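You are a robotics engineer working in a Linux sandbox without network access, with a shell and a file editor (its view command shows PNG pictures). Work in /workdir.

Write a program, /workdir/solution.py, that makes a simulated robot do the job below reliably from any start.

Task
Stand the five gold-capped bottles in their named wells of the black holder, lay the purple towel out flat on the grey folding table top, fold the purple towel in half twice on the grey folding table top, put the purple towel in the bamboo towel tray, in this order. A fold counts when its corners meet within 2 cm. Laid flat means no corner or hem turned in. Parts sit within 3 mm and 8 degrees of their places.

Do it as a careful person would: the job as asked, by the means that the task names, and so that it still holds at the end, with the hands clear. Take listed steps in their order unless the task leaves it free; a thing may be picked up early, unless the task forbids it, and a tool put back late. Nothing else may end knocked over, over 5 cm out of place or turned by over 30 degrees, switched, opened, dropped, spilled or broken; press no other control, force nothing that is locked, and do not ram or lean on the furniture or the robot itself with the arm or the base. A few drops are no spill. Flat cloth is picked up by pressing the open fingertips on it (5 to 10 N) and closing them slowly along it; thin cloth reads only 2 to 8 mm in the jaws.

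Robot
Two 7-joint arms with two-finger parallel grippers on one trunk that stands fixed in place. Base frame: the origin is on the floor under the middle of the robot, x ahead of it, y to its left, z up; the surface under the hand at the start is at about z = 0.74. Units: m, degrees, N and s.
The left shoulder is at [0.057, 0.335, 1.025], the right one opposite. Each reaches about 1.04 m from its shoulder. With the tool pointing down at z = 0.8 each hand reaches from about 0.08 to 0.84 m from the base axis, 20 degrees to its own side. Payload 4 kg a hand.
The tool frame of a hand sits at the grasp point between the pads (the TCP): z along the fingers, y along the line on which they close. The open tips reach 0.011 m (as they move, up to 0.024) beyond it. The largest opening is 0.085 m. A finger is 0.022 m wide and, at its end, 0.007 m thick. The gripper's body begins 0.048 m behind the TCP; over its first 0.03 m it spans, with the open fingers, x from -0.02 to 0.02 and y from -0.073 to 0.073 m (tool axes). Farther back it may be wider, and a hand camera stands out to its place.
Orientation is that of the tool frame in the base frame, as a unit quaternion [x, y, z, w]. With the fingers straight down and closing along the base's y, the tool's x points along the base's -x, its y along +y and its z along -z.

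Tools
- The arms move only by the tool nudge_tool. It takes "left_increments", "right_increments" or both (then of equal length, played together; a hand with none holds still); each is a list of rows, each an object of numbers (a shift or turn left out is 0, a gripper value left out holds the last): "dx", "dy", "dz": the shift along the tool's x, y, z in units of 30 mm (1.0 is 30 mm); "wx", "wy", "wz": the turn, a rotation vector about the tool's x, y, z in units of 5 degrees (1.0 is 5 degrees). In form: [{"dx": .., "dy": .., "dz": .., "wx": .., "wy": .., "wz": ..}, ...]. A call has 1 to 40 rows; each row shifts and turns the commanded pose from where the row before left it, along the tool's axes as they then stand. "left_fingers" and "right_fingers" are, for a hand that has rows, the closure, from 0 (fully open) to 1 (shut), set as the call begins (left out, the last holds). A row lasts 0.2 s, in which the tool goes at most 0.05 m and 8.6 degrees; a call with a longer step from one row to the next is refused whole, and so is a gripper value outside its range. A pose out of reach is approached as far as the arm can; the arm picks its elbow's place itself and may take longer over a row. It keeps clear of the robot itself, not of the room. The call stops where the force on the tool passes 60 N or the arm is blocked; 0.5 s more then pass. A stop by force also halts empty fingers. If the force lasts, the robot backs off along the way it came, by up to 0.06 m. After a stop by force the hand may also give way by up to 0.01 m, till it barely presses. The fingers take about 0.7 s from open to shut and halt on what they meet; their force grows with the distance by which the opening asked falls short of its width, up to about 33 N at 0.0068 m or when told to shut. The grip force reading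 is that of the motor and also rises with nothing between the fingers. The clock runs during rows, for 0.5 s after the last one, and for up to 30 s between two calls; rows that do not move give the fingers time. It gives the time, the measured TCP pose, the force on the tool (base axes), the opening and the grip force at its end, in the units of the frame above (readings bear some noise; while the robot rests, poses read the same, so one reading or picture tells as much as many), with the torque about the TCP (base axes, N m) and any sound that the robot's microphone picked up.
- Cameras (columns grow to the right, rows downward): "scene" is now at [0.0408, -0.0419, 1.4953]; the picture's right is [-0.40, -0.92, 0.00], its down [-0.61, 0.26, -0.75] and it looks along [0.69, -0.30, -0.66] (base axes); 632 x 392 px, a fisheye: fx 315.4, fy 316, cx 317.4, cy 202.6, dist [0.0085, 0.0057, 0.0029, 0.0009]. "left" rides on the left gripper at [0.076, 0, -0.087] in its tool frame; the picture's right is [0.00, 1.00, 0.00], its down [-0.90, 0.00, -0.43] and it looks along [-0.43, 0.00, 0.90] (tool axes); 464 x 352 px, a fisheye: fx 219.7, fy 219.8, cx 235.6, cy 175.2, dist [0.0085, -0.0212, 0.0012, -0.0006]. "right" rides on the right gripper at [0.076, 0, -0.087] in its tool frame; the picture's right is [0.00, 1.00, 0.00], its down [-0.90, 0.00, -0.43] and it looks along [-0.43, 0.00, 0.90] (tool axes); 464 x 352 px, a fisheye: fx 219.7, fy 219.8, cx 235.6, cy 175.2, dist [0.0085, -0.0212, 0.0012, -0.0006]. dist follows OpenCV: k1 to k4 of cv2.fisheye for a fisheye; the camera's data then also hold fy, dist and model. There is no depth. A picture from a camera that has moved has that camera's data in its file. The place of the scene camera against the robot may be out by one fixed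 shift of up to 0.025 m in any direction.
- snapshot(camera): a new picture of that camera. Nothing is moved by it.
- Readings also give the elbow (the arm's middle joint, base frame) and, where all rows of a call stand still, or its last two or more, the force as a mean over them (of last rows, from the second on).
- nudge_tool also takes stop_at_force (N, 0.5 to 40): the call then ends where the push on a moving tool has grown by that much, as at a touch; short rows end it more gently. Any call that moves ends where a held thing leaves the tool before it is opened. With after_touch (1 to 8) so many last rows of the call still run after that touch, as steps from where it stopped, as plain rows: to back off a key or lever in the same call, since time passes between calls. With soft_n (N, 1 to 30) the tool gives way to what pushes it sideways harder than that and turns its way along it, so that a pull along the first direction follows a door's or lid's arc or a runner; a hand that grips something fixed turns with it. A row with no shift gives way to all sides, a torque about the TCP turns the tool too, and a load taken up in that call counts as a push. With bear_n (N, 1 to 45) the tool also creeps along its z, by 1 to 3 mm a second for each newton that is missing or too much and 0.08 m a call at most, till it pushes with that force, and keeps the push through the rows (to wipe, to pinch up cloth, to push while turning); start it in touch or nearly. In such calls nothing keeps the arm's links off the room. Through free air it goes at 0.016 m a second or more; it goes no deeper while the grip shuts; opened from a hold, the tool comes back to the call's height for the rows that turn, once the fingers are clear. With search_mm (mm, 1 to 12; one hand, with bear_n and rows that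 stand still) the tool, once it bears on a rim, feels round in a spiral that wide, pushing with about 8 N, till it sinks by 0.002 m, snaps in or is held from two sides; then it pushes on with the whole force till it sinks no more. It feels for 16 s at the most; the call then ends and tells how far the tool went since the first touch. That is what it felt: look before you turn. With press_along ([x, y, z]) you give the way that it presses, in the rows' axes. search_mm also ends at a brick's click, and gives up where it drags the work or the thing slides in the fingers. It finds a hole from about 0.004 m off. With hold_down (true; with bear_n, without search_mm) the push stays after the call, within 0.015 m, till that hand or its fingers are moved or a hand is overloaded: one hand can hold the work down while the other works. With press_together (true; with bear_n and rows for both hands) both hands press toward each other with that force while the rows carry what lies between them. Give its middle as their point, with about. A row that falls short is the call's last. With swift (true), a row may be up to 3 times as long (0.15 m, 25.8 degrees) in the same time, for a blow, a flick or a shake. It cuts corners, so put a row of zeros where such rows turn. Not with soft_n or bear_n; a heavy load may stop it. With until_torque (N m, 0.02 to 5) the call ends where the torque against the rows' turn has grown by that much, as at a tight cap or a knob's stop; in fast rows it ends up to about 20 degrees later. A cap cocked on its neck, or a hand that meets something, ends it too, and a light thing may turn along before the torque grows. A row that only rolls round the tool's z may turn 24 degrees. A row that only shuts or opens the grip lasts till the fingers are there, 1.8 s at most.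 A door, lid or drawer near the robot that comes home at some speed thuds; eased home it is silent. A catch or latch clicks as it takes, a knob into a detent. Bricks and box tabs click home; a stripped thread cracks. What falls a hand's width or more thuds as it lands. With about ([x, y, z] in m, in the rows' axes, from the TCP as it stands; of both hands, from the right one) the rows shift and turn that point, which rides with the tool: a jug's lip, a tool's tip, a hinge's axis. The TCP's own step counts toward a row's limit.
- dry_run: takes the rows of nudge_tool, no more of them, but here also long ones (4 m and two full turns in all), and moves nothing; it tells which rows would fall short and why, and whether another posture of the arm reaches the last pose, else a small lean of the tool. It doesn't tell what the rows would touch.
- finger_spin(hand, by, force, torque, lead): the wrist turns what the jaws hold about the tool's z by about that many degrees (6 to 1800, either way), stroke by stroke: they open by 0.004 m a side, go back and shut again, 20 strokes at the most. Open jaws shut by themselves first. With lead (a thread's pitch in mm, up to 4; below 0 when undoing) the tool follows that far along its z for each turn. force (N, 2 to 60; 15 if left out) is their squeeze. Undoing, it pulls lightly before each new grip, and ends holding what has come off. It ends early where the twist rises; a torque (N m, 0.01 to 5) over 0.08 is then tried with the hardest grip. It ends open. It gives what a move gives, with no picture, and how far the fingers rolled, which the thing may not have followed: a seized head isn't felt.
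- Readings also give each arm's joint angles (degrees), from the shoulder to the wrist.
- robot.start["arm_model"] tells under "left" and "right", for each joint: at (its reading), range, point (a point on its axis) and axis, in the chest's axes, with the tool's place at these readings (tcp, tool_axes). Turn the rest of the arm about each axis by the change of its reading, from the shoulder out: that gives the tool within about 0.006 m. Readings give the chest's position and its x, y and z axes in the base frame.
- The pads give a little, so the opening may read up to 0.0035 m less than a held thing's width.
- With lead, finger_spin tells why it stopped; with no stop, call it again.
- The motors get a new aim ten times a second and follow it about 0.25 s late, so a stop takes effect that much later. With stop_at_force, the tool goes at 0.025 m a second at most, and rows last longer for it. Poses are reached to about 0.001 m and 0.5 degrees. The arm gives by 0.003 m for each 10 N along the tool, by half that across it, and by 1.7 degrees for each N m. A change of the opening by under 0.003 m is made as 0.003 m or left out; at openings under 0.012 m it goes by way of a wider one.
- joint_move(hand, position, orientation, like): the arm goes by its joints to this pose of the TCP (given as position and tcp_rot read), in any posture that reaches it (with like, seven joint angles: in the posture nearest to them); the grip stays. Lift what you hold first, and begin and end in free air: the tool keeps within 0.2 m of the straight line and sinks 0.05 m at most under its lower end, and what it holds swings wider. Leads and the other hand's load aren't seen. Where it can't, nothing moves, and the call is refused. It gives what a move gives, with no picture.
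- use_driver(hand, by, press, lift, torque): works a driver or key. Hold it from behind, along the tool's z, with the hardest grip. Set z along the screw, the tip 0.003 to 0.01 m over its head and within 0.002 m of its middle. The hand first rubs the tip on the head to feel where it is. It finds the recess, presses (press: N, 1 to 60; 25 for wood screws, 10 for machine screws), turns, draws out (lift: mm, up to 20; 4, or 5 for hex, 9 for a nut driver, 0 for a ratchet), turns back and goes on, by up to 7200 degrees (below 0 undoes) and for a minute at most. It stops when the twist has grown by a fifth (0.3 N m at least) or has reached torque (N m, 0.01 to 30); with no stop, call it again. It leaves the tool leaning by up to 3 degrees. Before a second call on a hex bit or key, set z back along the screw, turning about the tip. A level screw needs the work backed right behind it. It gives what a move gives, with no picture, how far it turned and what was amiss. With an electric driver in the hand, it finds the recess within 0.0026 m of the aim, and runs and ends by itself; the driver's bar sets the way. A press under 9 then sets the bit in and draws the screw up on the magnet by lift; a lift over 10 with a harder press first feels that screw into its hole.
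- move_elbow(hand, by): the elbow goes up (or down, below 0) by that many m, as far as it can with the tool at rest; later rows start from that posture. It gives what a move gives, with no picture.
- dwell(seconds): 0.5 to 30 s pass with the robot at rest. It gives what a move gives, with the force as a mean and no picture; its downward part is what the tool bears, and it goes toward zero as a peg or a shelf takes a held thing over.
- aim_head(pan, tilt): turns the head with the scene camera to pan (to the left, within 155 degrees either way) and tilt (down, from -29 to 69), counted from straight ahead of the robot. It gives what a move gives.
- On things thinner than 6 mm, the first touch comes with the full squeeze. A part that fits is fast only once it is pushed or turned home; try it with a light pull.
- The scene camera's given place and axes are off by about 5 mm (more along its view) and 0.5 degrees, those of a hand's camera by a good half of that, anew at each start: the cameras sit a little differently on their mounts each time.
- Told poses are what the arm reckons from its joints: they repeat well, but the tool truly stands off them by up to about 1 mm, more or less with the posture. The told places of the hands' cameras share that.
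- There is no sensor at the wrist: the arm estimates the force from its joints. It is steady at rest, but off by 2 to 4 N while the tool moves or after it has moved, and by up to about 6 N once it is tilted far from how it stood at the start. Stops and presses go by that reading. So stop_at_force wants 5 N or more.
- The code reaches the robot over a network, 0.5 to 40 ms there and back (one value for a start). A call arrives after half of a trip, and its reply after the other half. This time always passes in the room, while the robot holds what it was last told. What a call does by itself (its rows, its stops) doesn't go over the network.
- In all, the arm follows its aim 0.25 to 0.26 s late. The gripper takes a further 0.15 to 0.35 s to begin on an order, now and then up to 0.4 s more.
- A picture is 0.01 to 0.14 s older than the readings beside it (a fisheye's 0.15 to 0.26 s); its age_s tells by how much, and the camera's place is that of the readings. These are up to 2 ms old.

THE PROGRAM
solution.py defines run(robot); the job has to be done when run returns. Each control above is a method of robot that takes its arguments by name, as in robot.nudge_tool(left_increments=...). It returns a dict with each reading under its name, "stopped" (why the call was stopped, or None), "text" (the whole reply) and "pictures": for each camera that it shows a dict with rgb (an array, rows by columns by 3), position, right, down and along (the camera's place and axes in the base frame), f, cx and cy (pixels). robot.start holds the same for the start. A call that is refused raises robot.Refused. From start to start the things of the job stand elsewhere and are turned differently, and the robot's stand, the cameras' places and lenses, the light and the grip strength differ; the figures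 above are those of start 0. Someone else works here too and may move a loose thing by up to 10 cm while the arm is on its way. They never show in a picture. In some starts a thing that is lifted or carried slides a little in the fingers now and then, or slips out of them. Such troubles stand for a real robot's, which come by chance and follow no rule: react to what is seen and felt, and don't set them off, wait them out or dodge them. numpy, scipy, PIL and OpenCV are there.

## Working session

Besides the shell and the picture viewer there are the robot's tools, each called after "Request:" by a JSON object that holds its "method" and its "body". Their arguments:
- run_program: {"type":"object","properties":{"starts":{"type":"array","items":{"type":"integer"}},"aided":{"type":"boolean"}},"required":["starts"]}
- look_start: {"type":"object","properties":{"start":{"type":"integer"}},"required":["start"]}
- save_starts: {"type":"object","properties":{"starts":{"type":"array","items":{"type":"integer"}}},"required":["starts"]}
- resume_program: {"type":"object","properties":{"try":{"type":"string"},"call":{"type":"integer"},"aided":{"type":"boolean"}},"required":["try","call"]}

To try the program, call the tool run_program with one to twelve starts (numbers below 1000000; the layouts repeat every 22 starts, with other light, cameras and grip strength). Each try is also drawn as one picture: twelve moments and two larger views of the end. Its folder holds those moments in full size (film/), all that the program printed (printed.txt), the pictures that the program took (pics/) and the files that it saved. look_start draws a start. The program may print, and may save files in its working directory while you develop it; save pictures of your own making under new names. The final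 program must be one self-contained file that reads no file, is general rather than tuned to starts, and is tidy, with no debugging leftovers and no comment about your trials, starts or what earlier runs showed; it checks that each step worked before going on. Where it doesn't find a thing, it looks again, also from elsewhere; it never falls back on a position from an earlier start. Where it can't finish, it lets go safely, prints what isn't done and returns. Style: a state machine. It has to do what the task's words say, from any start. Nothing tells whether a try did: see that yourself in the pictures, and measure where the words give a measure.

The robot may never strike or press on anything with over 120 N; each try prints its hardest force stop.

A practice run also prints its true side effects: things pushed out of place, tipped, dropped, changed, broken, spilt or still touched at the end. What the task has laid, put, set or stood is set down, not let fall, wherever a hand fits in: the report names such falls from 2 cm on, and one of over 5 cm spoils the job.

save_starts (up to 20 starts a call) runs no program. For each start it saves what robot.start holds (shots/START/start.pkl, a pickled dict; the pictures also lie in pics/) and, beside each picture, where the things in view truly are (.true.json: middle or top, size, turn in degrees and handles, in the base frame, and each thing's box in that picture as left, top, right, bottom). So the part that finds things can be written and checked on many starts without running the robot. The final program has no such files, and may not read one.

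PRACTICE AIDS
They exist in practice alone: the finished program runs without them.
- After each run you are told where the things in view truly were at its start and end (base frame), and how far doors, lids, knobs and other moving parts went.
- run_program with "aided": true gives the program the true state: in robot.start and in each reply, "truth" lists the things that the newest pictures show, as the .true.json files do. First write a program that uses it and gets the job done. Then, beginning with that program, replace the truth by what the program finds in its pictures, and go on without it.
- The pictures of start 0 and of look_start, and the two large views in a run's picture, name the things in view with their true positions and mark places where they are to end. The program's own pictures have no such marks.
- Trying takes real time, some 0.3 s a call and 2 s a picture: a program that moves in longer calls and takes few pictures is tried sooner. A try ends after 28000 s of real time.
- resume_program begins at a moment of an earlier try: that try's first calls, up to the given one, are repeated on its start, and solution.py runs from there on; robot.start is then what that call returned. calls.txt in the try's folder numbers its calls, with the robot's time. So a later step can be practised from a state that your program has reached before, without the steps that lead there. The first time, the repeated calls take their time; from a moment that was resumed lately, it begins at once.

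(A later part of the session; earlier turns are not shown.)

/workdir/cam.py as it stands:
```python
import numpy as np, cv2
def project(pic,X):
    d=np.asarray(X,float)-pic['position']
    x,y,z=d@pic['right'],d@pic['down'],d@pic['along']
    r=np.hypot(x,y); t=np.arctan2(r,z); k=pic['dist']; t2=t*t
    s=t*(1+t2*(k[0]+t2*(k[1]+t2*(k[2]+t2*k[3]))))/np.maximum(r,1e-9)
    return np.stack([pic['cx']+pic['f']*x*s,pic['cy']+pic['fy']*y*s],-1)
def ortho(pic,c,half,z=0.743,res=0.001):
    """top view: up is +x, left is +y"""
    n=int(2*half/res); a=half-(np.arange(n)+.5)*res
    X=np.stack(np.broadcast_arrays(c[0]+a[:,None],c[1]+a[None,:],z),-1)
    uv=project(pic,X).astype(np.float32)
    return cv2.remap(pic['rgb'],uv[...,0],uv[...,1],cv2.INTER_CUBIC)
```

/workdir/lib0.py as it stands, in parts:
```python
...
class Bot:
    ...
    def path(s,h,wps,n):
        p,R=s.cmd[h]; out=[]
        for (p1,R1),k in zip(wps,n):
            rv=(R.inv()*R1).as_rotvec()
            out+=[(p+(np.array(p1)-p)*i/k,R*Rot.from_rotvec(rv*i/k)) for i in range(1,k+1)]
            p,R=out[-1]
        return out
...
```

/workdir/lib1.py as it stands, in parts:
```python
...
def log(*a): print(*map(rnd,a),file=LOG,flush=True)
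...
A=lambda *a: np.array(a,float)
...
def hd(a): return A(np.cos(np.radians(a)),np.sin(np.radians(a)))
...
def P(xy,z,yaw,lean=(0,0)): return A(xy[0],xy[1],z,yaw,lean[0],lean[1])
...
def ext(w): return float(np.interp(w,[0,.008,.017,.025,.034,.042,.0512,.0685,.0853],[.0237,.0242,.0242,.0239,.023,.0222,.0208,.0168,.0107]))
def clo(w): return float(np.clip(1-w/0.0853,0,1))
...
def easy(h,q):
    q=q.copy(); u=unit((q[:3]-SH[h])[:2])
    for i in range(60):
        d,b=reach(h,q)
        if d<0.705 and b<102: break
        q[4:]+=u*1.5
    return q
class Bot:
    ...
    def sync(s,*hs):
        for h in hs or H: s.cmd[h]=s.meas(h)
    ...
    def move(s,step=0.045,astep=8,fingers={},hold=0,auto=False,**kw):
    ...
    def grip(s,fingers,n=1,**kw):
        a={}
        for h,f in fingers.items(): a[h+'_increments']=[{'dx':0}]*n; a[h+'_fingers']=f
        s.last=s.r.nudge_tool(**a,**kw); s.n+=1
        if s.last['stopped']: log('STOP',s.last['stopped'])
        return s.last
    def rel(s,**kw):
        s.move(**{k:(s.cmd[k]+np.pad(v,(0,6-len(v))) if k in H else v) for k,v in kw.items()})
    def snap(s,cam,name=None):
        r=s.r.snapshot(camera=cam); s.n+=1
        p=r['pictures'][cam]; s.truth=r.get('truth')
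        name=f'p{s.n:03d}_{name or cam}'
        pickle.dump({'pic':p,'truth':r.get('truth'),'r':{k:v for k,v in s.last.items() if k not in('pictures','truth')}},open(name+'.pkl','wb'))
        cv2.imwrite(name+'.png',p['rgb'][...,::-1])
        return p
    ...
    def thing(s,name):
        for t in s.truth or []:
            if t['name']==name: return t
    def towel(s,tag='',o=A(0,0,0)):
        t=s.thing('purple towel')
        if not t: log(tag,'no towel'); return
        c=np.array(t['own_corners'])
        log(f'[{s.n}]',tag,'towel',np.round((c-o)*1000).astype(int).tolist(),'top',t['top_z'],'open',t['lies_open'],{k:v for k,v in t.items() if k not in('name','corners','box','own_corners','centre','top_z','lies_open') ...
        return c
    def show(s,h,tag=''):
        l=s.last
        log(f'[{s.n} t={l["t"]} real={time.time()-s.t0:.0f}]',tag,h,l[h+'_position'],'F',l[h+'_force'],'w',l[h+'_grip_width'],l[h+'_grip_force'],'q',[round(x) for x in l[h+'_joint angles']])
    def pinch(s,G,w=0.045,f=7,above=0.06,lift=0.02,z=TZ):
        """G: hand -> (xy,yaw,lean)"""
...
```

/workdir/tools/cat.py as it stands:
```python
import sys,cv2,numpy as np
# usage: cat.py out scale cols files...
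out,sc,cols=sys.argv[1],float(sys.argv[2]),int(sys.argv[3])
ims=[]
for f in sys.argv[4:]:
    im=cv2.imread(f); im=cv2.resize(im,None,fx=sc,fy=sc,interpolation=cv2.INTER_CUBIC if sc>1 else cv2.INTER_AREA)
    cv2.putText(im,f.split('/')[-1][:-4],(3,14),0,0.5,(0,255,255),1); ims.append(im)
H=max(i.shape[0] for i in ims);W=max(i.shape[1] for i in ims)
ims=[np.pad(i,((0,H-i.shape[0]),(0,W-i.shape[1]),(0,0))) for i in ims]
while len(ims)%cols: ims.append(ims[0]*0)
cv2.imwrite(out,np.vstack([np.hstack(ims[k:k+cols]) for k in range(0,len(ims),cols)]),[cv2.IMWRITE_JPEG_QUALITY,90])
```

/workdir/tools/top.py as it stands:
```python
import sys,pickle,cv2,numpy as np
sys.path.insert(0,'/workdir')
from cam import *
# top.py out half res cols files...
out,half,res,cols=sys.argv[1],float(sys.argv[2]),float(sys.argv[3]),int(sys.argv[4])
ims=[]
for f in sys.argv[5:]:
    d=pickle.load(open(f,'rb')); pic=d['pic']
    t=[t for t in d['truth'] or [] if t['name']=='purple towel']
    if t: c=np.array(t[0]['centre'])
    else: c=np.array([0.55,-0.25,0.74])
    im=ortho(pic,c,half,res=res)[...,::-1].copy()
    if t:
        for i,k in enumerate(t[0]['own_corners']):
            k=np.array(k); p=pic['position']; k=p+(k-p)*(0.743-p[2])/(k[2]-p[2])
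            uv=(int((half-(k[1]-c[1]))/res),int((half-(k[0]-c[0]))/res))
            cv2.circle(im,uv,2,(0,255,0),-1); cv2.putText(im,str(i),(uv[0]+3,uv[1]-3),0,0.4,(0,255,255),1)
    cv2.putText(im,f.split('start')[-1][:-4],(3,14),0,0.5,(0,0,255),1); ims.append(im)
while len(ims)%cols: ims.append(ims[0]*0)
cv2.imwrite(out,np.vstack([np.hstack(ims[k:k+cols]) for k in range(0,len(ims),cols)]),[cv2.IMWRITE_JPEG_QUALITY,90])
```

Request:
{"method": "run_program", "body": {"starts": [0,1,3,17,19,20], "aided": true}}

```text
start 0: the program ran to its end; ended at 26 s after 12 calls; force stops 0; side effects: none; picture: runs/007_start0/film.png
truly, at the start (base frame, m): green cuticle gel bottle middle [0.389, 0.255, 0.777], turned 135.0 degrees; blue primer bottle middle [0.462, 0.245, 0.777], turned -123.0 degrees; pink base coat bottle middle [0.586, 0.257, 0.777], turned -14.0 degrees; red color coat bottle middle [0.543, 0.318, 0.777], turned -161.0 degrees; white top coat bottle middle [0.536, 0.249, 0.777], turned 65.0 degrees; purple towel middle [0.775, -0.05, 0.759], its own corners [[0.893, 0.004, 0.744], [0.793, -0.062, 0.743], [0.802, -0.173, 0.743], [0.641, -0.014, 0.743]], 31% lying open; grey folding table top top [0.62, -0.27, 0.74], turned -90.0 degrees; towel tray top [0.48, 0.07, 0.745], turned -90.0 degrees; black bottle holder middle [0.67, 0.202, 0.751], turned -90.0 degrees; bamboo towel tray middle [0.48, 0.07, 0.751], turned -90.0 degrees
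truly, at the end (base frame, m): green cuticle gel bottle middle [0.389, 0.255, 0.777], turned 135.0 degrees; blue primer bottle middle [0.462, 0.245, 0.777], turned -123.0 degrees; pink base coat bottle middle [0.586, 0.257, 0.777], turned -14.0 degrees; red color coat bottle middle [0.543, 0.318, 0.777], turned -161.0 degrees; white top coat bottle middle [0.536, 0.249, 0.777], turned 65.0 degrees; purple towel middle [0.635, -0.363, 0.753], its own corners [[0.529, -0.387, 0.743], [0.628, -0.154, 0.75], [0.626, -0.435, 0.743], [0.604, -0.565, 0.743]], 46% lying open; grey folding table top top [0.62, -0.27, 0.74], turned -90.0 degrees; towel tray top [0.48, 0.07, 0.745], turned -90.0 degrees; black bottle holder middle [0.67, 0.202, 0.751], turned -90.0 degrees; bamboo towel tray middle [0.48, 0.07, 0.751], turned -90.0 degrees; small yellow t-shirt middle [0.742, -0.712, 0.77], its own corners (two of the hem, then the upper outer ends) [[0.707, -0.728, 0.748], [0.735, -0.73, 0.741], [0.799, -0.797, 0.741], [0.714, -0.612, 0.741]], the middle of its top edge [0.784, -0.686, 0.741], 21% lying open

start 1: the program ran to its end; ended at 27 s after 12 calls; force stops 0; side effects: none; picture: runs/007_start1/film.png
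truly, at the start (base frame, m): green cuticle gel bottle middle [0.287, 0.285, 0.777], turned -86.0 degrees; blue primer bottle middle [0.49, 0.338, 0.777], turned -85.0 degrees; pink base coat bottle middle [0.445, 0.285, 0.777], turned -168.0 degrees; red color coat bottle middle [0.286, 0.363, 0.777], turned -22.0 degrees; white top coat bottle middle [0.358, 0.314, 0.777], turned -100.0 degrees; purple towel middle [0.679, -0.047, 0.761], its own corners [[0.786, 0.02, 0.748], [0.692, -0.059, 0.742], [0.728, -0.168, 0.748], [0.552, -0.027, 0.743]], 28% lying open; grey folding table top top [0.52, -0.22, 0.74], turned -90.0 degrees; towel tray top [0.38, 0.12, 0.745], turned -90.0 degrees; black bottle holder middle [0.57, 0.252, 0.751], turned -90.0 degrees; bamboo towel tray middle [0.38, 0.12, 0.751], turned -90.0 degrees
truly, at the end (base frame, m): green cuticle gel bottle middle [0.287, 0.285, 0.777], turned -86.0 degrees; blue primer bottle middle [0.49, 0.338, 0.777], turned -85.0 degrees; pink base coat bottle middle [0.445, 0.285, 0.777], turned -168.0 degrees; red color coat bottle middle [0.286, 0.363, 0.777], turned -22.0 degrees; white top coat bottle middle [0.358, 0.314, 0.777], turned -100.0 degrees; purple towel middle [0.543, -0.313, 0.749], its own corners [[0.394, -0.237, 0.743], [0.598, -0.129, 0.743], [0.456, -0.312, 0.743], [0.513, -0.528, 0.743]], 56% lying open; grey folding table top top [0.52, -0.22, 0.74], turned -90.0 degrees; towel tray top [0.38, 0.12, 0.745], turned -90.0 degrees; black bottle holder middle [0.57, 0.252, 0.751], turned -90.0 degrees; bamboo towel tray middle [0.38, 0.12, 0.751], turned -90.0 degrees; small yellow t-shirt middle [0.642, -0.662, 0.77], its own corners (two of the hem, then the upper outer ends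) [[0.607, -0.678, 0.748], [0.634, -0.68, 0.741], [0.699, -0.748, 0.741], [0.613, -0.562, 0.741]], the middle of its top edge [0.684, -0.637, 0.741], 21% lying open

start 3: the program ran to its end; ended at 27 s after 12 calls; force stops 0; side effects: none; picture: runs/007_start3/film.png
truly, at the start (base frame, m): green cuticle gel bottle middle [0.373, 0.314, 0.777], turned 148.0 degrees; blue primer bottle middle [0.364, 0.382, 0.777], turned 65.0 degrees; pink base coat bottle middle [0.278, 0.293, 0.777], turned 41.0 degrees; red color coat bottle middle [0.449, 0.365, 0.777], turned -127.0 degrees; white top coat bottle middle [0.44, 0.301, 0.777], turned 90.0 degrees; purple towel middle [0.679, -0.016, 0.759], its own corners [[0.794, 0.042, 0.746], [0.696, -0.035, 0.742], [0.686, -0.174, 0.743], [0.546, -0.016, 0.743]], 34% lying open; grey folding table top top [0.52, -0.22, 0.74], turned -90.0 degrees; towel tray top [0.38, 0.12, 0.745], turned -90.0 degrees; black bottle holder middle [0.57, 0.252, 0.751], turned -90.0 degrees; bamboo towel tray middle [0.38, 0.12, 0.751], turned -90.0 degrees
truly, at the end (base frame, m): green cuticle gel bottle middle [0.373, 0.314, 0.777], turned 148.0 degrees; blue primer bottle middle [0.364, 0.382, 0.777], turned 65.0 degrees; pink base coat bottle middle [0.278, 0.293, 0.777], turned 41.0 degrees; red color coat bottle middle [0.449, 0.365, 0.777], turned -127.0 degrees; white top coat bottle middle [0.44, 0.301, 0.777], turned 90.0 degrees; purple towel middle [0.527, -0.321, 0.754], its own corners [[0.491, -0.225, 0.744], [0.547, -0.174, 0.743], [0.508, -0.253, 0.752], [0.513, -0.512, 0.781]], 36% lying open; grey folding table top top [0.52, -0.22, 0.74], turned -90.0 degrees; towel tray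 top [0.38, 0.12, 0.745], turned -90.0 degrees; black bottle holder middle [0.57, 0.252, 0.751], turned -90.0 degrees; bamboo towel tray middle [0.38, 0.12, 0.751], turned -90.0 degrees; small yellow t-shirt middle [0.642, -0.662, 0.77], its own corners (two of the hem, then the upper outer ends) [[0.607, -0.678, 0.748], [0.635, -0.68, 0.741], [0.699, -0.747, 0.741], [0.614, -0.562, 0.741]], the middle of its top edge [0.684, -0.636, 0.741], 21% lying open

start 17: the program ran to its end; ended at 29 s after 12 calls; force stops 0; side effects: none; picture: runs/007_start17/film.png
truly, at the start (base frame, m): green cuticle gel bottle middle [0.431, 0.362, 0.777], turned 134.0 degrees; blue primer bottle middle [0.375, 0.354, 0.777], turned -178.0 degrees; pink base coat bottle middle [0.475, 0.284, 0.777], turned -101.0 degrees; red color coat bottle middle [0.336, 0.294, 0.777], turned -91.0 degrees; white top coat bottle middle [0.486, 0.366, 0.777], turned 88.0 degrees; purple towel middle [0.627, -0.093, 0.76], its own corners [[0.729, -0.014, 0.745], [0.642, -0.101, 0.742], [0.669, -0.23, 0.745], [0.488, -0.08, 0.743]], 32% lying open; grey folding table top top [0.52, -0.22, 0.74], turned -90.0 degrees; towel tray top [0.38, 0.12, 0.745], turned -90.0 degrees; black bottle holder middle [0.57, 0.252, 0.751], turned -90.0 degrees; bamboo towel tray middle [0.38, 0.12, 0.751], turned -90.0 degrees
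truly, at the end (base frame, m): green cuticle gel bottle middle [0.431, 0.362, 0.777], turned 134.0 degrees; blue primer bottle middle [0.375, 0.354, 0.777], turned -178.0 degrees; pink base coat bottle middle [0.475, 0.284, 0.777], turned -101.0 degrees; red color coat bottle middle [0.336, 0.294, 0.777], turned -91.0 degrees; white top coat bottle middle [0.486, 0.366, 0.777], turned 88.0 degrees; purple towel middle [0.512, -0.312, 0.751], its own corners [[0.616, -0.25, 0.745], [0.535, -0.163, 0.743], [0.476, -0.305, 0.743], [0.513, -0.52, 0.754]], 55% lying open; grey folding table top top [0.52, -0.22, 0.74], turned -90.0 degrees; towel tray top [0.38, 0.12, 0.745], turned -90.0 degrees; black bottle holder middle [0.57, 0.252, 0.751], turned -90.0 degrees; bamboo towel tray middle [0.38, 0.12, 0.751], turned -90.0 degrees; small yellow t-shirt middle [0.642, -0.662, 0.77], its own corners (two of the hem, then the upper outer ends) [[0.607, -0.678, 0.748], [0.635, -0.68, 0.741], [0.699, -0.747, 0.741], [0.614, -0.562, 0.741]], the middle of its top edge [0.684, -0.636, 0.741], 21% lying open

start 19: the program ran to its end; ended at 28 s after 12 calls; force stops 0; side effects: none; picture: runs/007_start19/film.png
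truly, at the start (base frame, m): green cuticle gel bottle middle [0.419, 0.366, 0.777], turned 121.0 degrees; blue primer bottle middle [0.471, 0.305, 0.777], turned -43.0 degrees; pink base coat bottle middle [0.405, 0.296, 0.777], turned -22.0 degrees; red color coat bottle middle [0.481, 0.392, 0.777], turned 167.0 degrees; white top coat bottle middle [0.588, 0.349, 0.777], turned -57.0 degrees; purple towel middle [0.772, -0.085, 0.759], its own corners [[0.877, -0.017, 0.745], [0.791, -0.094, 0.742], [0.837, -0.181, 0.743], [0.63, -0.08, 0.743]], 30% lying open; grey folding table top top [0.62, -0.22, 0.74], turned -90.0 degrees; towel tray top [0.48, 0.12, 0.745], turned -90.0 degrees; black bottle holder middle [0.67, 0.252, 0.751], turned -90.0 degrees; bamboo towel tray middle [0.48, 0.12, 0.751], turned -90.0 degrees
truly, at the end (base frame, m): green cuticle gel bottle middle [0.419, 0.366, 0.777], turned 121.0 degrees; blue primer bottle middle [0.471, 0.305, 0.777], turned -43.0 degrees; pink base coat bottle middle [0.405, 0.296, 0.777], turned -22.0 degrees; red color coat bottle middle [0.481, 0.392, 0.777], turned 167.0 degrees; white top coat bottle middle [0.588, 0.349, 0.777], turned -57.0 degrees; purple towel middle [0.626, -0.302, 0.753], its own corners [[0.54, -0.303, 0.743], [0.679, -0.111, 0.743], [0.666, -0.298, 0.743], [0.616, -0.522, 0.746]], 46% lying open; grey folding table top top [0.62, -0.22, 0.74], turned -90.0 degrees; towel tray top [0.48, 0.12, 0.745], turned -90.0 degrees; black bottle holder middle [0.67, 0.252, 0.751], turned -90.0 degrees; bamboo towel tray middle [0.48, 0.12, 0.751], turned -90.0 degrees; small yellow t-shirt middle [0.742, -0.662, 0.77], its own corners (two of the hem, then the upper outer ends)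 [[0.707, -0.678, 0.748], [0.734, -0.68, 0.741], [0.799, -0.748, 0.741], [0.713, -0.562, 0.741]], the middle of its top edge [0.784, -0.637, 0.741], 21% lying open

start 20: the program ran to its end; ended at 31 s after 12 calls; force stops 0; side effects: none; picture: runs/007_start20/film.png
truly, at the start (base frame, m): green cuticle gel bottle middle [0.496, 0.299, 0.777], turned 102.0 degrees; blue primer bottle middle [0.33, 0.348, 0.777], turned 109.0 degrees; pink base coat bottle middle [0.432, 0.353, 0.777], turned 177.0 degrees; red color coat bottle middle [0.292, 0.286, 0.777], turned 22.0 degrees; white top coat bottle middle [0.416, 0.303, 0.777], turned -98.0 degrees; purple towel middle [0.682, 0.0, 0.76], its own corners [[0.791, 0.067, 0.745], [0.698, -0.011, 0.743], [0.688, -0.149, 0.743], [0.541, 0.022, 0.743]], 33% lying open; grey folding table top top [0.52, -0.22, 0.74], turned -90.0 degrees; towel tray top [0.38, 0.12, 0.745], turned -90.0 degrees; black bottle holder middle [0.57, 0.252, 0.751], turned -90.0 degrees; bamboo towel tray middle [0.38, 0.12, 0.751], turned -90.0 degrees
truly, at the end (base frame, m): green cuticle gel bottle middle [0.496, 0.299, 0.777], turned 102.0 degrees; blue primer bottle middle [0.33, 0.348, 0.777], turned 109.0 degrees; pink base coat bottle middle [0.432, 0.353, 0.777], turned 177.0 degrees; red color coat bottle middle [0.292, 0.286, 0.777], turned 22.0 degrees; white top coat bottle middle [0.416, 0.303, 0.777], turned -98.0 degrees; purple towel middle [0.516, -0.308, 0.753], its own corners [[0.599, -0.317, 0.749], [0.502, -0.134, 0.749], [0.446, -0.217, 0.753], [0.513, -0.51, 0.774]], 38% lying open; grey folding table top top [0.52, -0.22, 0.74], turned -90.0 degrees; towel tray top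 [0.38, 0.12, 0.745], turned -90.0 degrees; black bottle holder middle [0.57, 0.252, 0.751], turned -90.0 degrees; bamboo towel tray middle [0.38, 0.12, 0.751], turned -90.0 degrees; small yellow t-shirt middle [0.642, -0.662, 0.77], its own corners (two of the hem, then the upper outer ends) [[0.607, -0.678, 0.748], [0.635, -0.68, 0.741], [0.699, -0.747, 0.741], [0.614, -0.562, 0.741]], the middle of its top edge [0.684, -0.636, 0.741], 21% lying open
```

```bash
cd /workdir; for d in runs/007*; do echo $d; cat $d/log.txt | grep -v start| cut -c1-250; done; python3 tools/top.py v/a.jpg 0.27 0.0012 3 runs/007_start{19,0,1,3,17,20}/*laid.pkl
```

```text
runs/007_start0
[5] pinch {'right': 0.0036}
[6 t=14.9 real=32] hang right [0.6204, -0.1312, 1.23] F [0.1, 0.2, -0.9] w 0.0036 33.2 q [8, 32, -30, 36, 19, 96, 108]
[7] hang towel [[-118, 106, 205], [67, 164, 40], [-61, 112, 197], [6, 141, 469]] top 1.217 open 0.17 
[8 t=21.7 real=64] laid right [0.6199, -0.5501, 0.7784] F [0.5, 2.5, -0.1] w 0.0032 32.6 q [-34, 58, -25, 70, 25, 58, 140]
[12] laid towel [[-91, -117, 3], [8, 116, 10], [6, -165, 3], [-16, -295, 3]] top 0.78 open 0.46 
[12 t=25.7 real=76] end right [0.6893, -0.3501, 0.9981] F [-0.5, -0.4, -1.0] w 0.0848 0.0 q [-12, 52, -33, 40, 25, 93, 152]
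runs/007_start1
[5] pinch {'right': 0.0038}
[6 t=14.6 real=29] hang right [0.5203, -0.0814, 1.2298] F [1.8, -1.0, 1.9] w 0.0038 26.4 q [29, 24, 1, 43, -1, 102, 62]
[7] hang towel [[-118, 125, 222], [62, 163, 48], [-74, 148, 195], [3, 145, 471]] top 1.224 open 0.17 
[8 t=21.4 real=58] laid right [0.5223, -0.5001, 0.7791] F [-0.8, -0.5, 3.3] w 0.0038 25.7 q [-17, 44, 5, 97, -6, 40, 116]
[12] laid towel [[-126, -17, 3], [78, 91, 3], [-64, -92, 3], [-7, -308, 3]] top 0.767 open 0.56 
[12 t=26.6 real=74] end right [0.5912, -0.301, 1.0004] F [0.7, -1.4, 1.6] w 0.0851 0.0 q [-4, 33, -13, 70, 7, 77, 152]
runs/007_start17
[5] pinch {'right': 0.0036}
[6 t=15.5 real=34] hang right [0.5206, -0.0809, 1.2287] F [0.0, 2.4, -3.2] w 0.0036 26.7 q [39, 24, 23, 44, -11, 101, -23]
[7] hang towel [[28, 224, 201], [6, 111, 41], [-31, 102, 182], [6, 142, 470]] top 1.221 open 0.15 
[8 t=22.2 real=66] laid right [0.5192, -0.4999, 0.7775] F [-1.2, 0.4, -0.7] w 0.0036 26.7 q [-7, 45, 21, 98, -23, 42, 40]
[12] laid towel [[96, -30, 5], [15, 57, 3], [-44, -85, 3], [-7, -300, 14]] top 0.774 open 0.55 
[12 t=29.3 real=82] end right [0.5906, -0.3013, 0.999] F [-1.1, 2.0, -2.7] w 0.0852 0.1 q [-6, 33, -15, 71, 8, 77, 151]
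runs/007_start19
[5] pinch {'right': 0.0036}
[6 t=16.7 real=37] hang right [0.6195, -0.0817, 1.2294] F [2.8, -2.2, -1.7] w 0.0029 32.8 q [16, 30, -21, 37, 13, 91, 151]
[7] hang towel [[-31, 50, 194], [4, 174, 38], [31, 181, 181], [6, 141, 474]] top 1.214 open 0.14 
[8 t=23.4 real=69] laid right [0.621, -0.5003, 0.7779] F [1.0, 0.6, 1.5] w 0.0029 32.7 q [-36, 60, -39, 74, 38, 60, 172]
[12] laid towel [[-80, -83, 3], [59, 109, 3], [46, -78, 3], [-4, -302, 6]] top 0.772 open 0.46 
[12 t=27.6 real=85] end right [0.6901, -0.2999, 0.9983] F [0.4, -1.1, -0.4] w 0.0853 0.1 q [-9, 53, -40, 39, 31, 95, 145]
runs/007_start20
[5] pinch {'right': 0.0043}
[6 t=16.4 real=36] hang right [0.5204, -0.0798, 1.23] F [-0.3, -1.5, -1.3] w 0.0043 25.6 q [33, 24, 10, 43, -5, 101, -71]
[7] hang towel [[72, 206, 204], [-22, 104, 41], [-50, 142, 181], [6, 142, 469]] top 1.22 open 0.14 
[8 t=23.1 real=70] laid right [0.5204, -0.4994, 0.7797] F [-0.6, 1.0, -0.7] w 0.004 26.1 q [-14, 43, 10, 97, -12, 40, -15]
[12] laid towel [[79, -97, 9], [-18, 86, 9], [-74, 3, 13], [-7, -290, 34]] top 0.774 open 0.38 
[12 t=31.1 real=92] end right [0.5901, -0.3, 1.0003] F [-1.4, -0.8, 0.0] w 0.0853 0.0 q [-18, 38, -40, 70, 24, 80, 140]
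runs/007_start3
[5] pinch {'right': 0.004}
[6 t=14.4 real=37] hang right [0.5204, -0.0788, 1.2301] F [-1.0, 1.4, -0.6] w 0.004 29.8 q [24, 24, -9, 42, 4, 101, 14]
[7] hang towel [[-84, 224, 213], [48, 115, 45], [-58, 205, 205], [6, 147, 472]] top 1.222 open 0.16 
[8 t=21.2 real=71] laid right [0.5209, -0.5001, 0.7808] F [2.1, 2.9, -0.7] w 0.004 29.4 q [-22, 43, -3, 97, 4, 40, 62]
[12] laid towel [[-29, -5, 4], [27, 46, 3], [-12, -33, 12], [-7, -292, 41]] top 0.785 open 0.36 
[12 t=27.2 real=88] end right [0.5898, -0.2985, 1.0003] F [0.2, -1.2, -1.7] w 0.0852 0.1 q [-14, 36, -34, 70, 20, 80, 142]
```

View /workdir/v/a.jpg

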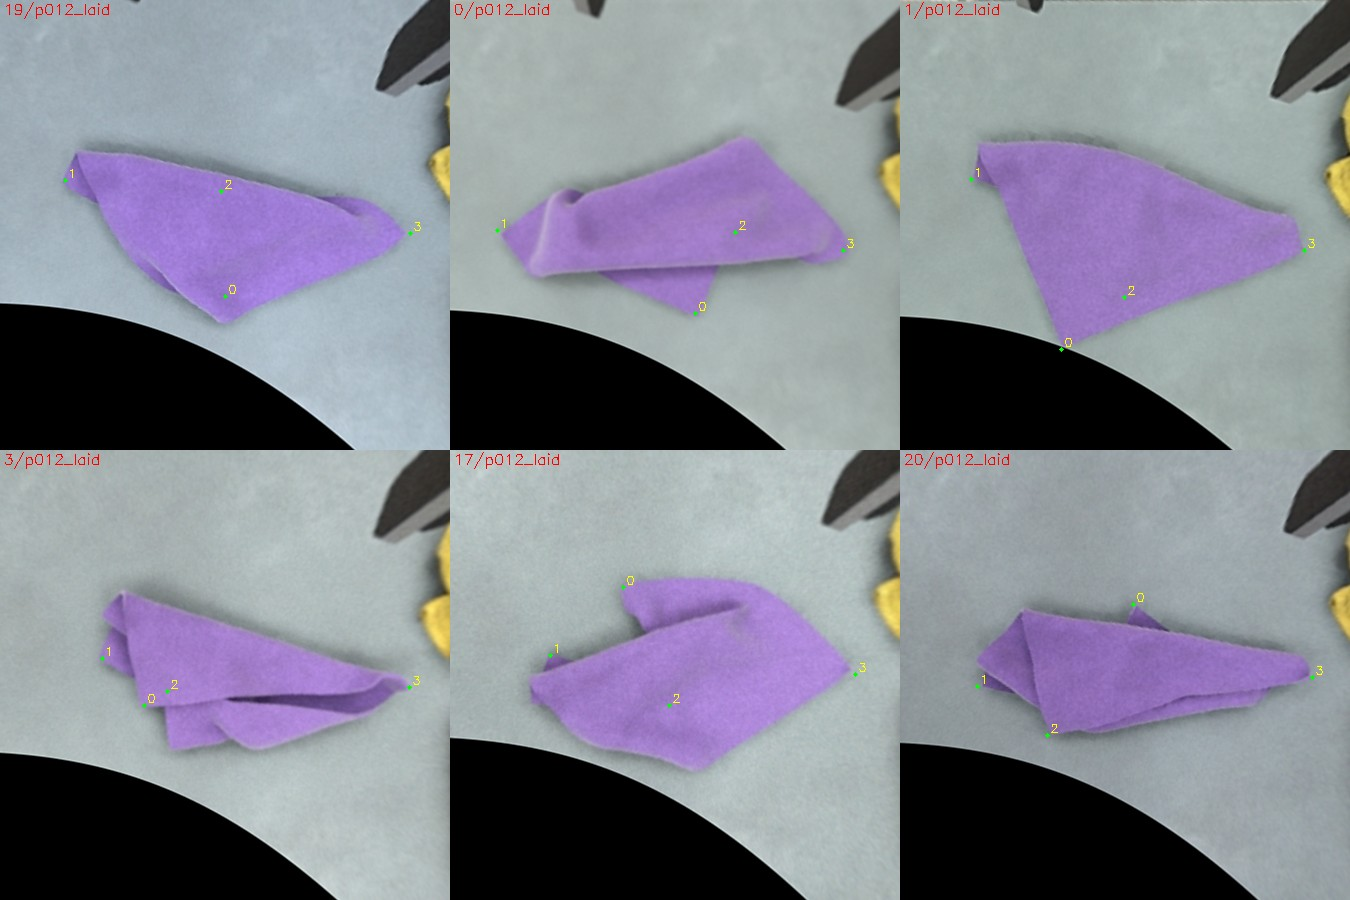

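```bash
cd /workdir && cat > solution.py <<'E'
import sys
sys.path.insert(0,'/workdir')
from lib1 import *
def run(robot):
    b=Bot(robot,(0.1,-20))
    b.snap('scene')
    T=A(*b.thing('grey folding table top')['top']); c=b.towel('start',T); t=T[:2]
    b.move(left=P(t+A(-0.1,0.25),1.0,247),right=P(t+A(0,-0.3),0.95,-203)); b.show('left'); b.show('right')
    b.pinch({'left':(c[0][:2]+0.012*hd(-23),247,(0,0)),'right':(c[3][:2]+0.012*hd(67),-203,(0,0))})
    log('dist',np.linalg.norm((b.cmd['left']-b.cmd['right'])[:3]))
    S=0.145
    def pair(u,z,v=0.02,s=S): return {h:easy(h,P(t+A(u,v+SIDE[h]*s),z,SIDE[h]*225)) for h in H}
    def seq(*ps): return {h:[p[h] for p in ps] for h in H}
    b.rel(left=Z*0.15,right=Z*0.15,step=0.03)
    b.move(**pair(0.08,1.11),step=0.03,hold=5); b.show('left'); b.show('right')
    b.snap('scene','hang'); b.towel('hang',T)
    b.move(**seq(pair(0.05,1.05),pair(-0.2,0.79),pair(-0.25,0.772)),step=0.02); b.show('left'); b.show('right')
    b.snap('scene','down'); b.towel('down',T)
    b.grip({h:clo(0.04) for h in H}); b.rel(left=Z*0.1,right=Z*0.1,step=0.02)
    b.move(left=P(t+A(-0.1,0.4),1.0,225),right=easy('right',P(t+A(-0.2,0.0),1.0,-180)),fingers={h:0 for h in H})
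    b.snap('right','flat'); b.towel('flat',T); b.snap('scene')
E
```

```text
(no output)
```

Request:
{"method": "resume_program", "body": {"try": "runs/007_start1", "call": 12, "aided": true}}

```text
start 1: the program ran to its end; ended at 59 s after 16 calls; force stops 0; side effects: none; picture: runs/008_start1/film.png
truly, at the start (base frame, m): green cuticle gel bottle middle [0.287, 0.285, 0.777], turned -86.0 degrees; blue primer bottle middle [0.49, 0.338, 0.777], turned -85.0 degrees; pink base coat bottle middle [0.445, 0.285, 0.777], turned -168.0 degrees; red color coat bottle middle [0.286, 0.363, 0.777], turned -22.0 degrees; white top coat bottle middle [0.358, 0.314, 0.777], turned -100.0 degrees; purple towel middle [0.679, -0.047, 0.761], its own corners [[0.786, 0.02, 0.748], [0.692, -0.059, 0.742], [0.728, -0.168, 0.748], [0.552, -0.027, 0.743]], 28% lying open; grey folding table top top [0.52, -0.22, 0.74], turned -90.0 degrees; towel tray top [0.38, 0.12, 0.745], turned -90.0 degrees; black bottle holder middle [0.57, 0.252, 0.751], turned -90.0 degrees; bamboo towel tray middle [0.38, 0.12, 0.751], turned -90.0 degrees
truly, at the end (base frame, m): green cuticle gel bottle middle [0.287, 0.285, 0.777], turned -86.0 degrees; blue primer bottle middle [0.49, 0.338, 0.777], turned -85.0 degrees; pink base coat bottle middle [0.445, 0.285, 0.777], turned -168.0 degrees; red color coat bottle middle [0.286, 0.363, 0.777], turned -22.0 degrees; white top coat bottle middle [0.358, 0.314, 0.777], turned -100.0 degrees; purple towel middle [0.474, -0.328, 0.754], its own corners [[0.398, -0.372, 0.743], [0.532, -0.216, 0.743], [0.483, -0.418, 0.743], [0.273, -0.344, 0.743]], 41% lying open; grey folding table top top [0.52,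 -0.22, 0.74], turned -90.0 degrees; towel tray top [0.38, 0.12, 0.745], turned -90.0 degrees; bamboo towel tray middle [0.38, 0.12, 0.751], turned -90.0 degrees; black bottle holder middle [0.57, 0.252, 0.751], turned -90.0 degrees
```

```bash
cd /workdir; d=$(ls -d runs/* | tail -1); echo $d; cat $d/log.txt | cut -c1-250; python3 tools/cat.py v/a.jpg 1.0 2 $d/p*hang.png $d/p*down.png $d/p*flat.png $(ls $d/p*scene.png | tail -1)
```

```text
runs/008_start1
[1] start towel [[-126, -17, 3], [78, 91, 3], [-64, -92, 3], [-7, -308, 3]] top 0.767 open 0.56 
[2 t=33.4 real=8]  left [0.4206, 0.03, 1.0018] F [0.1, 1.2, -0.2] w 0.0851 0.1 q [32, 25, -12, 84, 5, 72, -111]
[2 t=33.4 real=8]  right [0.5198, -0.5201, 0.9496] F [1.4, -0.8, 1.9] w 0.0851 0.0 q [-3, 32, 32, 85, -18, 68, 15]
STOP stopped in row 4 (left hand): the held thing left the tool; the commanded pose is now the measured one []
[6] pinch {'left': 0.0, 'right': 0.0038}
dist 0.2962
[8 t=47.9 real=45]  left [0.6013, -0.055, 1.1096] F [0.3, 0.5, -0.5] w 0.0 20.8 q [30, 42, -15, 36, 11, 88, -84]
[8 t=47.9 real=45]  right [0.5988, -0.3446, 1.1099] F [-0.5, -0.6, 1.1] w 0.0038 26.0 q [14, 35, 36, 51, -20, 100, -31]
[9] hang towel [[37, -200, 86], [45, 0, 3], [22, -209, 85], [79, -126, 346]] top 1.096 open 0.19 
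STOP None ['right hand out of reach, approached as far as the arm can: row 25 (row 25: joint 4 at its end (1 is at the shoulder); short by 0.009 m and 0.0 degrees)']
[10 t=54.2 real=68]  left [0.2873, -0.0539, 0.7778] F [1.1, 1.2, 0.2] w 0.0 21.0 q [51, 41, -13, 106, 15, 35, -118]
[10 t=54.2 real=68]  right [0.2946, -0.3456, 0.78] F [1.0, 0.1, 2.5] w 0.0038 25.6 q [0, 27, 5, 145, -14, 9, -26]
[11] down towel [[-122, -152, 3], [12, 4, 3], [-37, -198, 3], [-225, -127, 17]] top 0.784 open 0.41 
[15] flat towel [[-122, -152, 3], [12, 4, 3], [-37, -198, 3], [-247, -124, 3]] top 0.784 open 0.41 
```

View /workdir/v/a.jpg

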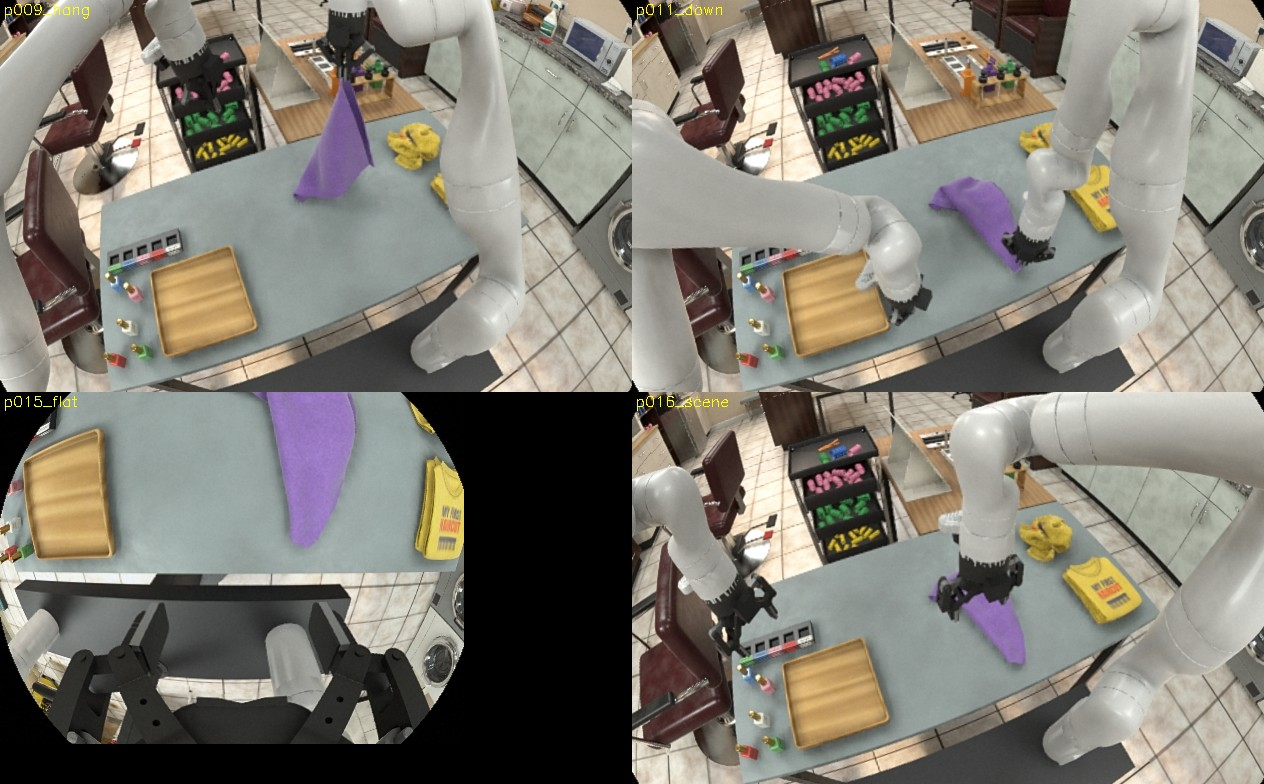

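```bash
cd /workdir && cat > solution.py <<'E'
import sys
sys.path.insert(0,'/workdir')
from lib1 import *
def run(robot):
    b=Bot(robot,(0.1,-20))
    b.snap('scene')
    T=A(*b.thing('grey folding table top')['top']); c=b.towel('start',T); t=T[:2]
    b.move(left=P(t+A(-0.1,0.25),1.0,247),right=P(t+A(0,-0.3),0.95,-203))
    h='left'; w=0.045
    for k,(ins,w) in enumerate([(0.012,0.045),(0.02,0.06)]):
        q=P(c[0][:2]+ins*hd(-23),TZ+ext(w)+0.006,247)
        b.move(left=[q+A(0,0,0.1,0,0,0),q],fingers={h:clo(w)}); b.show(h); b.snap(h,'a')
        b.grip({h:clo(w)},4,bear_n=7); b.show(h,'bear')
        b.grip({h:1},4,bear_n=7); b.show(h,'shut'); b.snap(h,'b'); b.towel('',T)
        b.rel(left=Z*0.02,step=0.01,hold=1); b.sync(h); b.show(h,'up'); b.snap(h,'c'); c=b.towel('',T)
        if b.last[h+'_grip_width']>0.002: break
E
```

```text
(no output)
```

Request:
{"method": "resume_program", "body": {"try": "runs/007_start1", "call": 12, "aided": true}}

```text
start 1: the program ran to its end; ended at 41 s after 9 calls; force stops 0; side effects: manicure towel is still touched; picture: runs/009_start1/film.png
truly, at the start (base frame, m): green cuticle gel bottle middle [0.287, 0.285, 0.777], turned -86.0 degrees; blue primer bottle middle [0.49, 0.338, 0.777], turned -85.0 degrees; pink base coat bottle middle [0.445, 0.285, 0.777], turned -168.0 degrees; red color coat bottle middle [0.286, 0.363, 0.777], turned -22.0 degrees; white top coat bottle middle [0.358, 0.314, 0.777], turned -100.0 degrees; purple towel middle [0.679, -0.047, 0.761], its own corners [[0.786, 0.02, 0.748], [0.692, -0.059, 0.742], [0.728, -0.168, 0.748], [0.552, -0.027, 0.743]], 28% lying open; grey folding table top top [0.52, -0.22, 0.74], turned -90.0 degrees; towel tray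 top [0.38, 0.12, 0.745], turned -90.0 degrees; black bottle holder middle [0.57, 0.252, 0.751], turned -90.0 degrees; bamboo towel tray middle [0.38, 0.12, 0.751], turned -90.0 degrees
truly, at the end (base frame, m): green cuticle gel bottle middle [0.287, 0.285, 0.777], turned -86.0 degrees; blue primer bottle middle [0.49, 0.338, 0.777], turned -85.0 degrees; pink base coat bottle middle [0.445, 0.285, 0.777], turned -168.0 degrees; red color coat bottle middle [0.286, 0.363, 0.777], turned -22.0 degrees; white top coat bottle middle [0.358, 0.314, 0.777], turned -100.0 degrees; purple towel middle [0.536, -0.31, 0.749], its own corners [[0.405, -0.242, 0.759], [0.598, -0.129, 0.743], [0.454, -0.311, 0.743], [0.505, -0.522, 0.743]], 57% lying open; grey folding table top top [0.52, -0.22, 0.74], turned -90.0 degrees; towel tray top [0.38, 0.12, 0.745], turned -90.0 degrees; small yellow t-shirt middle [0.642, -0.662, 0.77], its own corners (two of the hem, then the upper outer ends) [[0.607, -0.678, 0.748], [0.634, -0.68, 0.741], [0.699, -0.748, 0.741], [0.613, -0.562, 0.741]], the middle of its top edge [0.684, -0.637, 0.741], 21% lying open; folded yellow t-shirt middle [0.38, -0.695, 0.771], turned -89.0 degrees; folded yellow t-shirt middle [0.39, -0.691, 0.75], turned -91.0 degrees; bamboo towel tray middle [0.38, 0.12, 0.751], turned -90.0 degrees; black bottle pump middle [0.952, -0.571, 0.816], turned 0.0 degrees
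```

```bash
cd /workdir; d=$(ls -d runs/* | tail -1); echo $d; cat $d/log.txt | cut -c1-250; python3 tools/cat.py v/a.jpg 1.0 3 $d/p*_[abc].png
```

```text
runs/009_start1
[1] start towel [[-126, -17, 3], [78, 91, 3], [-64, -92, 3], [-7, -308, 3]] top 0.767 open 0.56 
[3 t=35.9 real=14]  left [0.4061, -0.2424, 0.77] F [1.1, 0.5, 0.3] w 0.0451 0.1 q [55, 65, -10, 49, 10, 67, -130]
[5 t=37.3 real=18] bear left [0.4063, -0.2426, 0.7645] F [0.6, 2.3, 6.5] w 0.0455 0.3 q [55, 65, -10, 50, 10, 65, -131]
[6 t=39.2 real=23] shut left [0.408, -0.2432, 0.7672] F [2.0, -1.2, 7.3] w 0.0021 25.5 q [56, 65, -10, 49, 10, 66, -131]
[7]  towel [[-112, -24, 4], [78, 91, 3], [-66, -91, 3], [-15, -302, 3]] top 0.767 open 0.56 
[8 t=40.6 real=29] up left [0.4052, -0.2417, 0.7817] F [0.5, -0.2, 0.1] w 0.0021 26.0 q [55, 64, -10, 49, 10, 68, -131]
[9]  towel [[-115, -22, 19], [78, 91, 3], [-66, -91, 3], [-15, -302, 3]] top 0.767 open 0.57 
```

View /workdir/v/a.jpg

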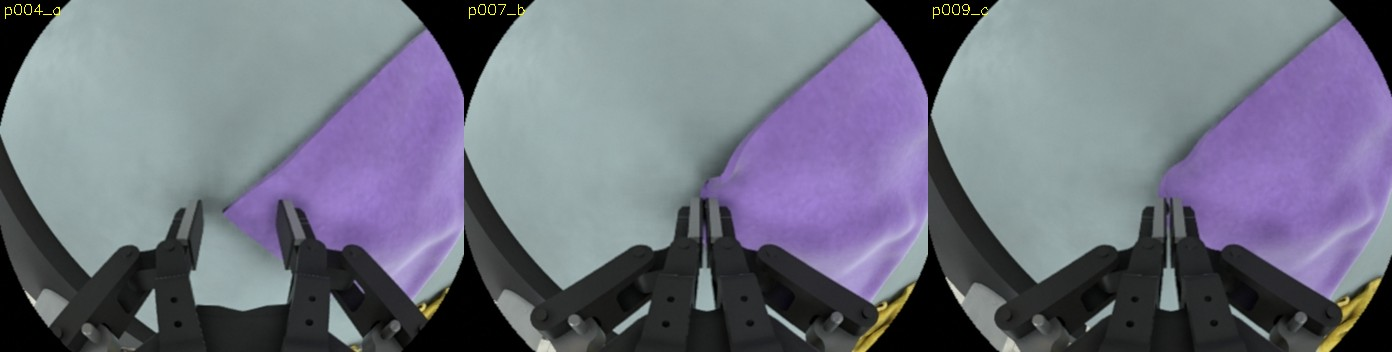

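```bash
cd /workdir && python3 - <<'E'
s=open('lib1.py').read()
s=s.replace("""        if d<0.705 and b<102: break
        q[4:]+=u*1.5
""","""        if d<0.27: q[4:]-=u*1.5; continue
        if d<0.705 and b<102: break
        q[4:]+=u*1.5
""")
open('lib1.py','w').write(s)
E
cat > solution.py <<'E'
import sys
sys.path.insert(0,'/workdir')
from lib1 import *
def run(robot):
    b=Bot(robot,(0.1,-20))
    b.snap('scene')
    T=A(*b.thing('grey folding table top')['top']); c=b.towel('start',T); t=T[:2]
    b.move(left=P(t+A(-0.1,0.25),1.0,247),right=P(t+A(0,-0.3),0.95,-203))
    b.pinch({'left':(c[0][:2]+0.022*hd(-23),247,(0,0)),'right':(c[3][:2]+0.022*hd(67),-203,(0,0))},w=0.055)
    log('dist',np.linalg.norm((b.cmd['left']-b.cmd['right'])[:3]))
    S=0.138
    def pair(u,z,v=0.02,s=S): return {h:easy(h,P(t+A(u,v+SIDE[h]*s),z,SIDE[h]*225)) for h in H}
    def seq(*ps): return {h:[p[h] for p in ps] for h in H}
    b.rel(left=Z*0.15,right=Z*0.15,step=0.03)
    b.move(**pair(0.1,1.11),step=0.03,hold=5); b.show('left'); b.show('right')
    b.snap('scene','hang'); b.towel('hang',T)
    b.move(**seq(pair(0.08,1.05),pair(-0.15,0.79),pair(-0.2,0.772)),step=0.02); b.show('left'); b.show('right')
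    b.snap('scene','down'); b.towel('down',T)
    b.grip({h:clo(0.04) for h in H}); b.rel(left=Z*0.1,right=Z*0.1,step=0.02)
    b.move(left=P(t+A(-0.1,0.4),1.0,225),right=easy('right',P(t+A(-0.05,0.0),1.0,-180)),fingers={h:0 for h in H})
    b.snap('right','flat'); b.towel('flat',T); b.snap('scene')
E
```

```text
(no output)
```

Request:
{"method": "resume_program", "body": {"try": "runs/007_start1", "call": 12, "aided": true}}

```text
start 1: the program ran to its end; ended at 62 s after 16 calls; force stops 0; side effects: none; picture: runs/010_start1/film.png
truly, at the start (base frame, m): green cuticle gel bottle middle [0.287, 0.285, 0.777], turned -86.0 degrees; blue primer bottle middle [0.49, 0.338, 0.777], turned -85.0 degrees; pink base coat bottle middle [0.445, 0.285, 0.777], turned -168.0 degrees; red color coat bottle middle [0.286, 0.363, 0.777], turned -22.0 degrees; white top coat bottle middle [0.358, 0.314, 0.777], turned -100.0 degrees; purple towel middle [0.679, -0.047, 0.761], its own corners [[0.786, 0.02, 0.748], [0.692, -0.059, 0.742], [0.728, -0.168, 0.748], [0.552, -0.027, 0.743]], 28% lying open; grey folding table top top [0.52, -0.22, 0.74], turned -90.0 degrees; towel tray top [0.38, 0.12, 0.745], turned -90.0 degrees; black bottle holder middle [0.57, 0.252, 0.751], turned -90.0 degrees; bamboo towel tray middle [0.38, 0.12, 0.751], turned -90.0 degrees
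truly, at the end (base frame, m): green cuticle gel bottle middle [0.287, 0.285, 0.777], turned -86.0 degrees; blue primer bottle middle [0.49, 0.338, 0.777], turned -85.0 degrees; pink base coat bottle middle [0.445, 0.285, 0.777], turned -168.0 degrees; red color coat bottle middle [0.286, 0.363, 0.777], turned -22.0 degrees; white top coat bottle middle [0.358, 0.314, 0.777], turned -100.0 degrees; purple towel middle [0.447, -0.209, 0.743], its own corners [[0.298, -0.049, 0.743], [0.608, -0.055, 0.743], [0.601, -0.373, 0.743], [0.285, -0.361, 0.743]], 100% lying open; grey folding table top top [0.52, -0.22, 0.74], turned -90.0 degrees; towel tray top [0.38, 0.12, 0.745], turned -90.0 degrees; bamboo towel tray middle [0.38, 0.12, 0.751], turned -90.0 degrees; black bottle holder middle [0.57, 0.252, 0.751], turned -90.0 degrees
```

```bash
cd /workdir; d=$(ls -d runs/* | tail -1); echo $d; cat $d/log.txt | cut -c1-250; python3 tools/cat.py v/a.jpg 1.0 2 $d/p*hang.png $d/p*down.png $d/p*flat.png $(ls $d/p*scene.png | tail -1)
```

```text
runs/010_start1
[1] start towel [[-126, -17, 3], [78, 91, 3], [-64, -92, 3], [-7, -308, 3]] top 0.767 open 0.56 
[6] pinch {'left': 0.0038, 'right': 0.0066}
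dist 0.2788
[8 t=50.7 real=102]  left [0.6204, -0.0631, 1.11] F [-0.5, -0.8, -0.4] w 0.0035 26.0 q [31, 43, -14, 34, 12, 86, -84]
[8 t=50.7 real=102]  right [0.6209, -0.3392, 1.1101] F [1.6, -0.5, 1.0] w 0.0038 26.1 q [13, 38, 36, 44, -22, 103, -33]
[9] hang towel [[106, 153, 347], [127, 162, 64], [141, -153, 79], [100, -120, 346]] top 1.103 open 0.17 
[10 t=56.4 real=147]  left [0.3194, -0.0612, 0.7727] F [1.6, -1.4, 1.3] w 0.0032 25.4 q [48, 43, -12, 101, 14, 37, -113]
[10 t=56.4 real=147]  right [0.322, -0.3396, 0.7727] F [1.4, 2.5, 1.6] w 0.0038 25.6 q [12, 30, 19, 140, -35, 16, -7]
[11] down towel [[-201, 159, 8], [88, 165, 3], [81, -153, 3], [-200, -120, 9]] top 0.766 open 0.98 
[15] flat towel [[-222, 171, 3], [88, 165, 3], [81, -153, 3], [-235, -141, 3]] top 0.749 open 1.0 
```

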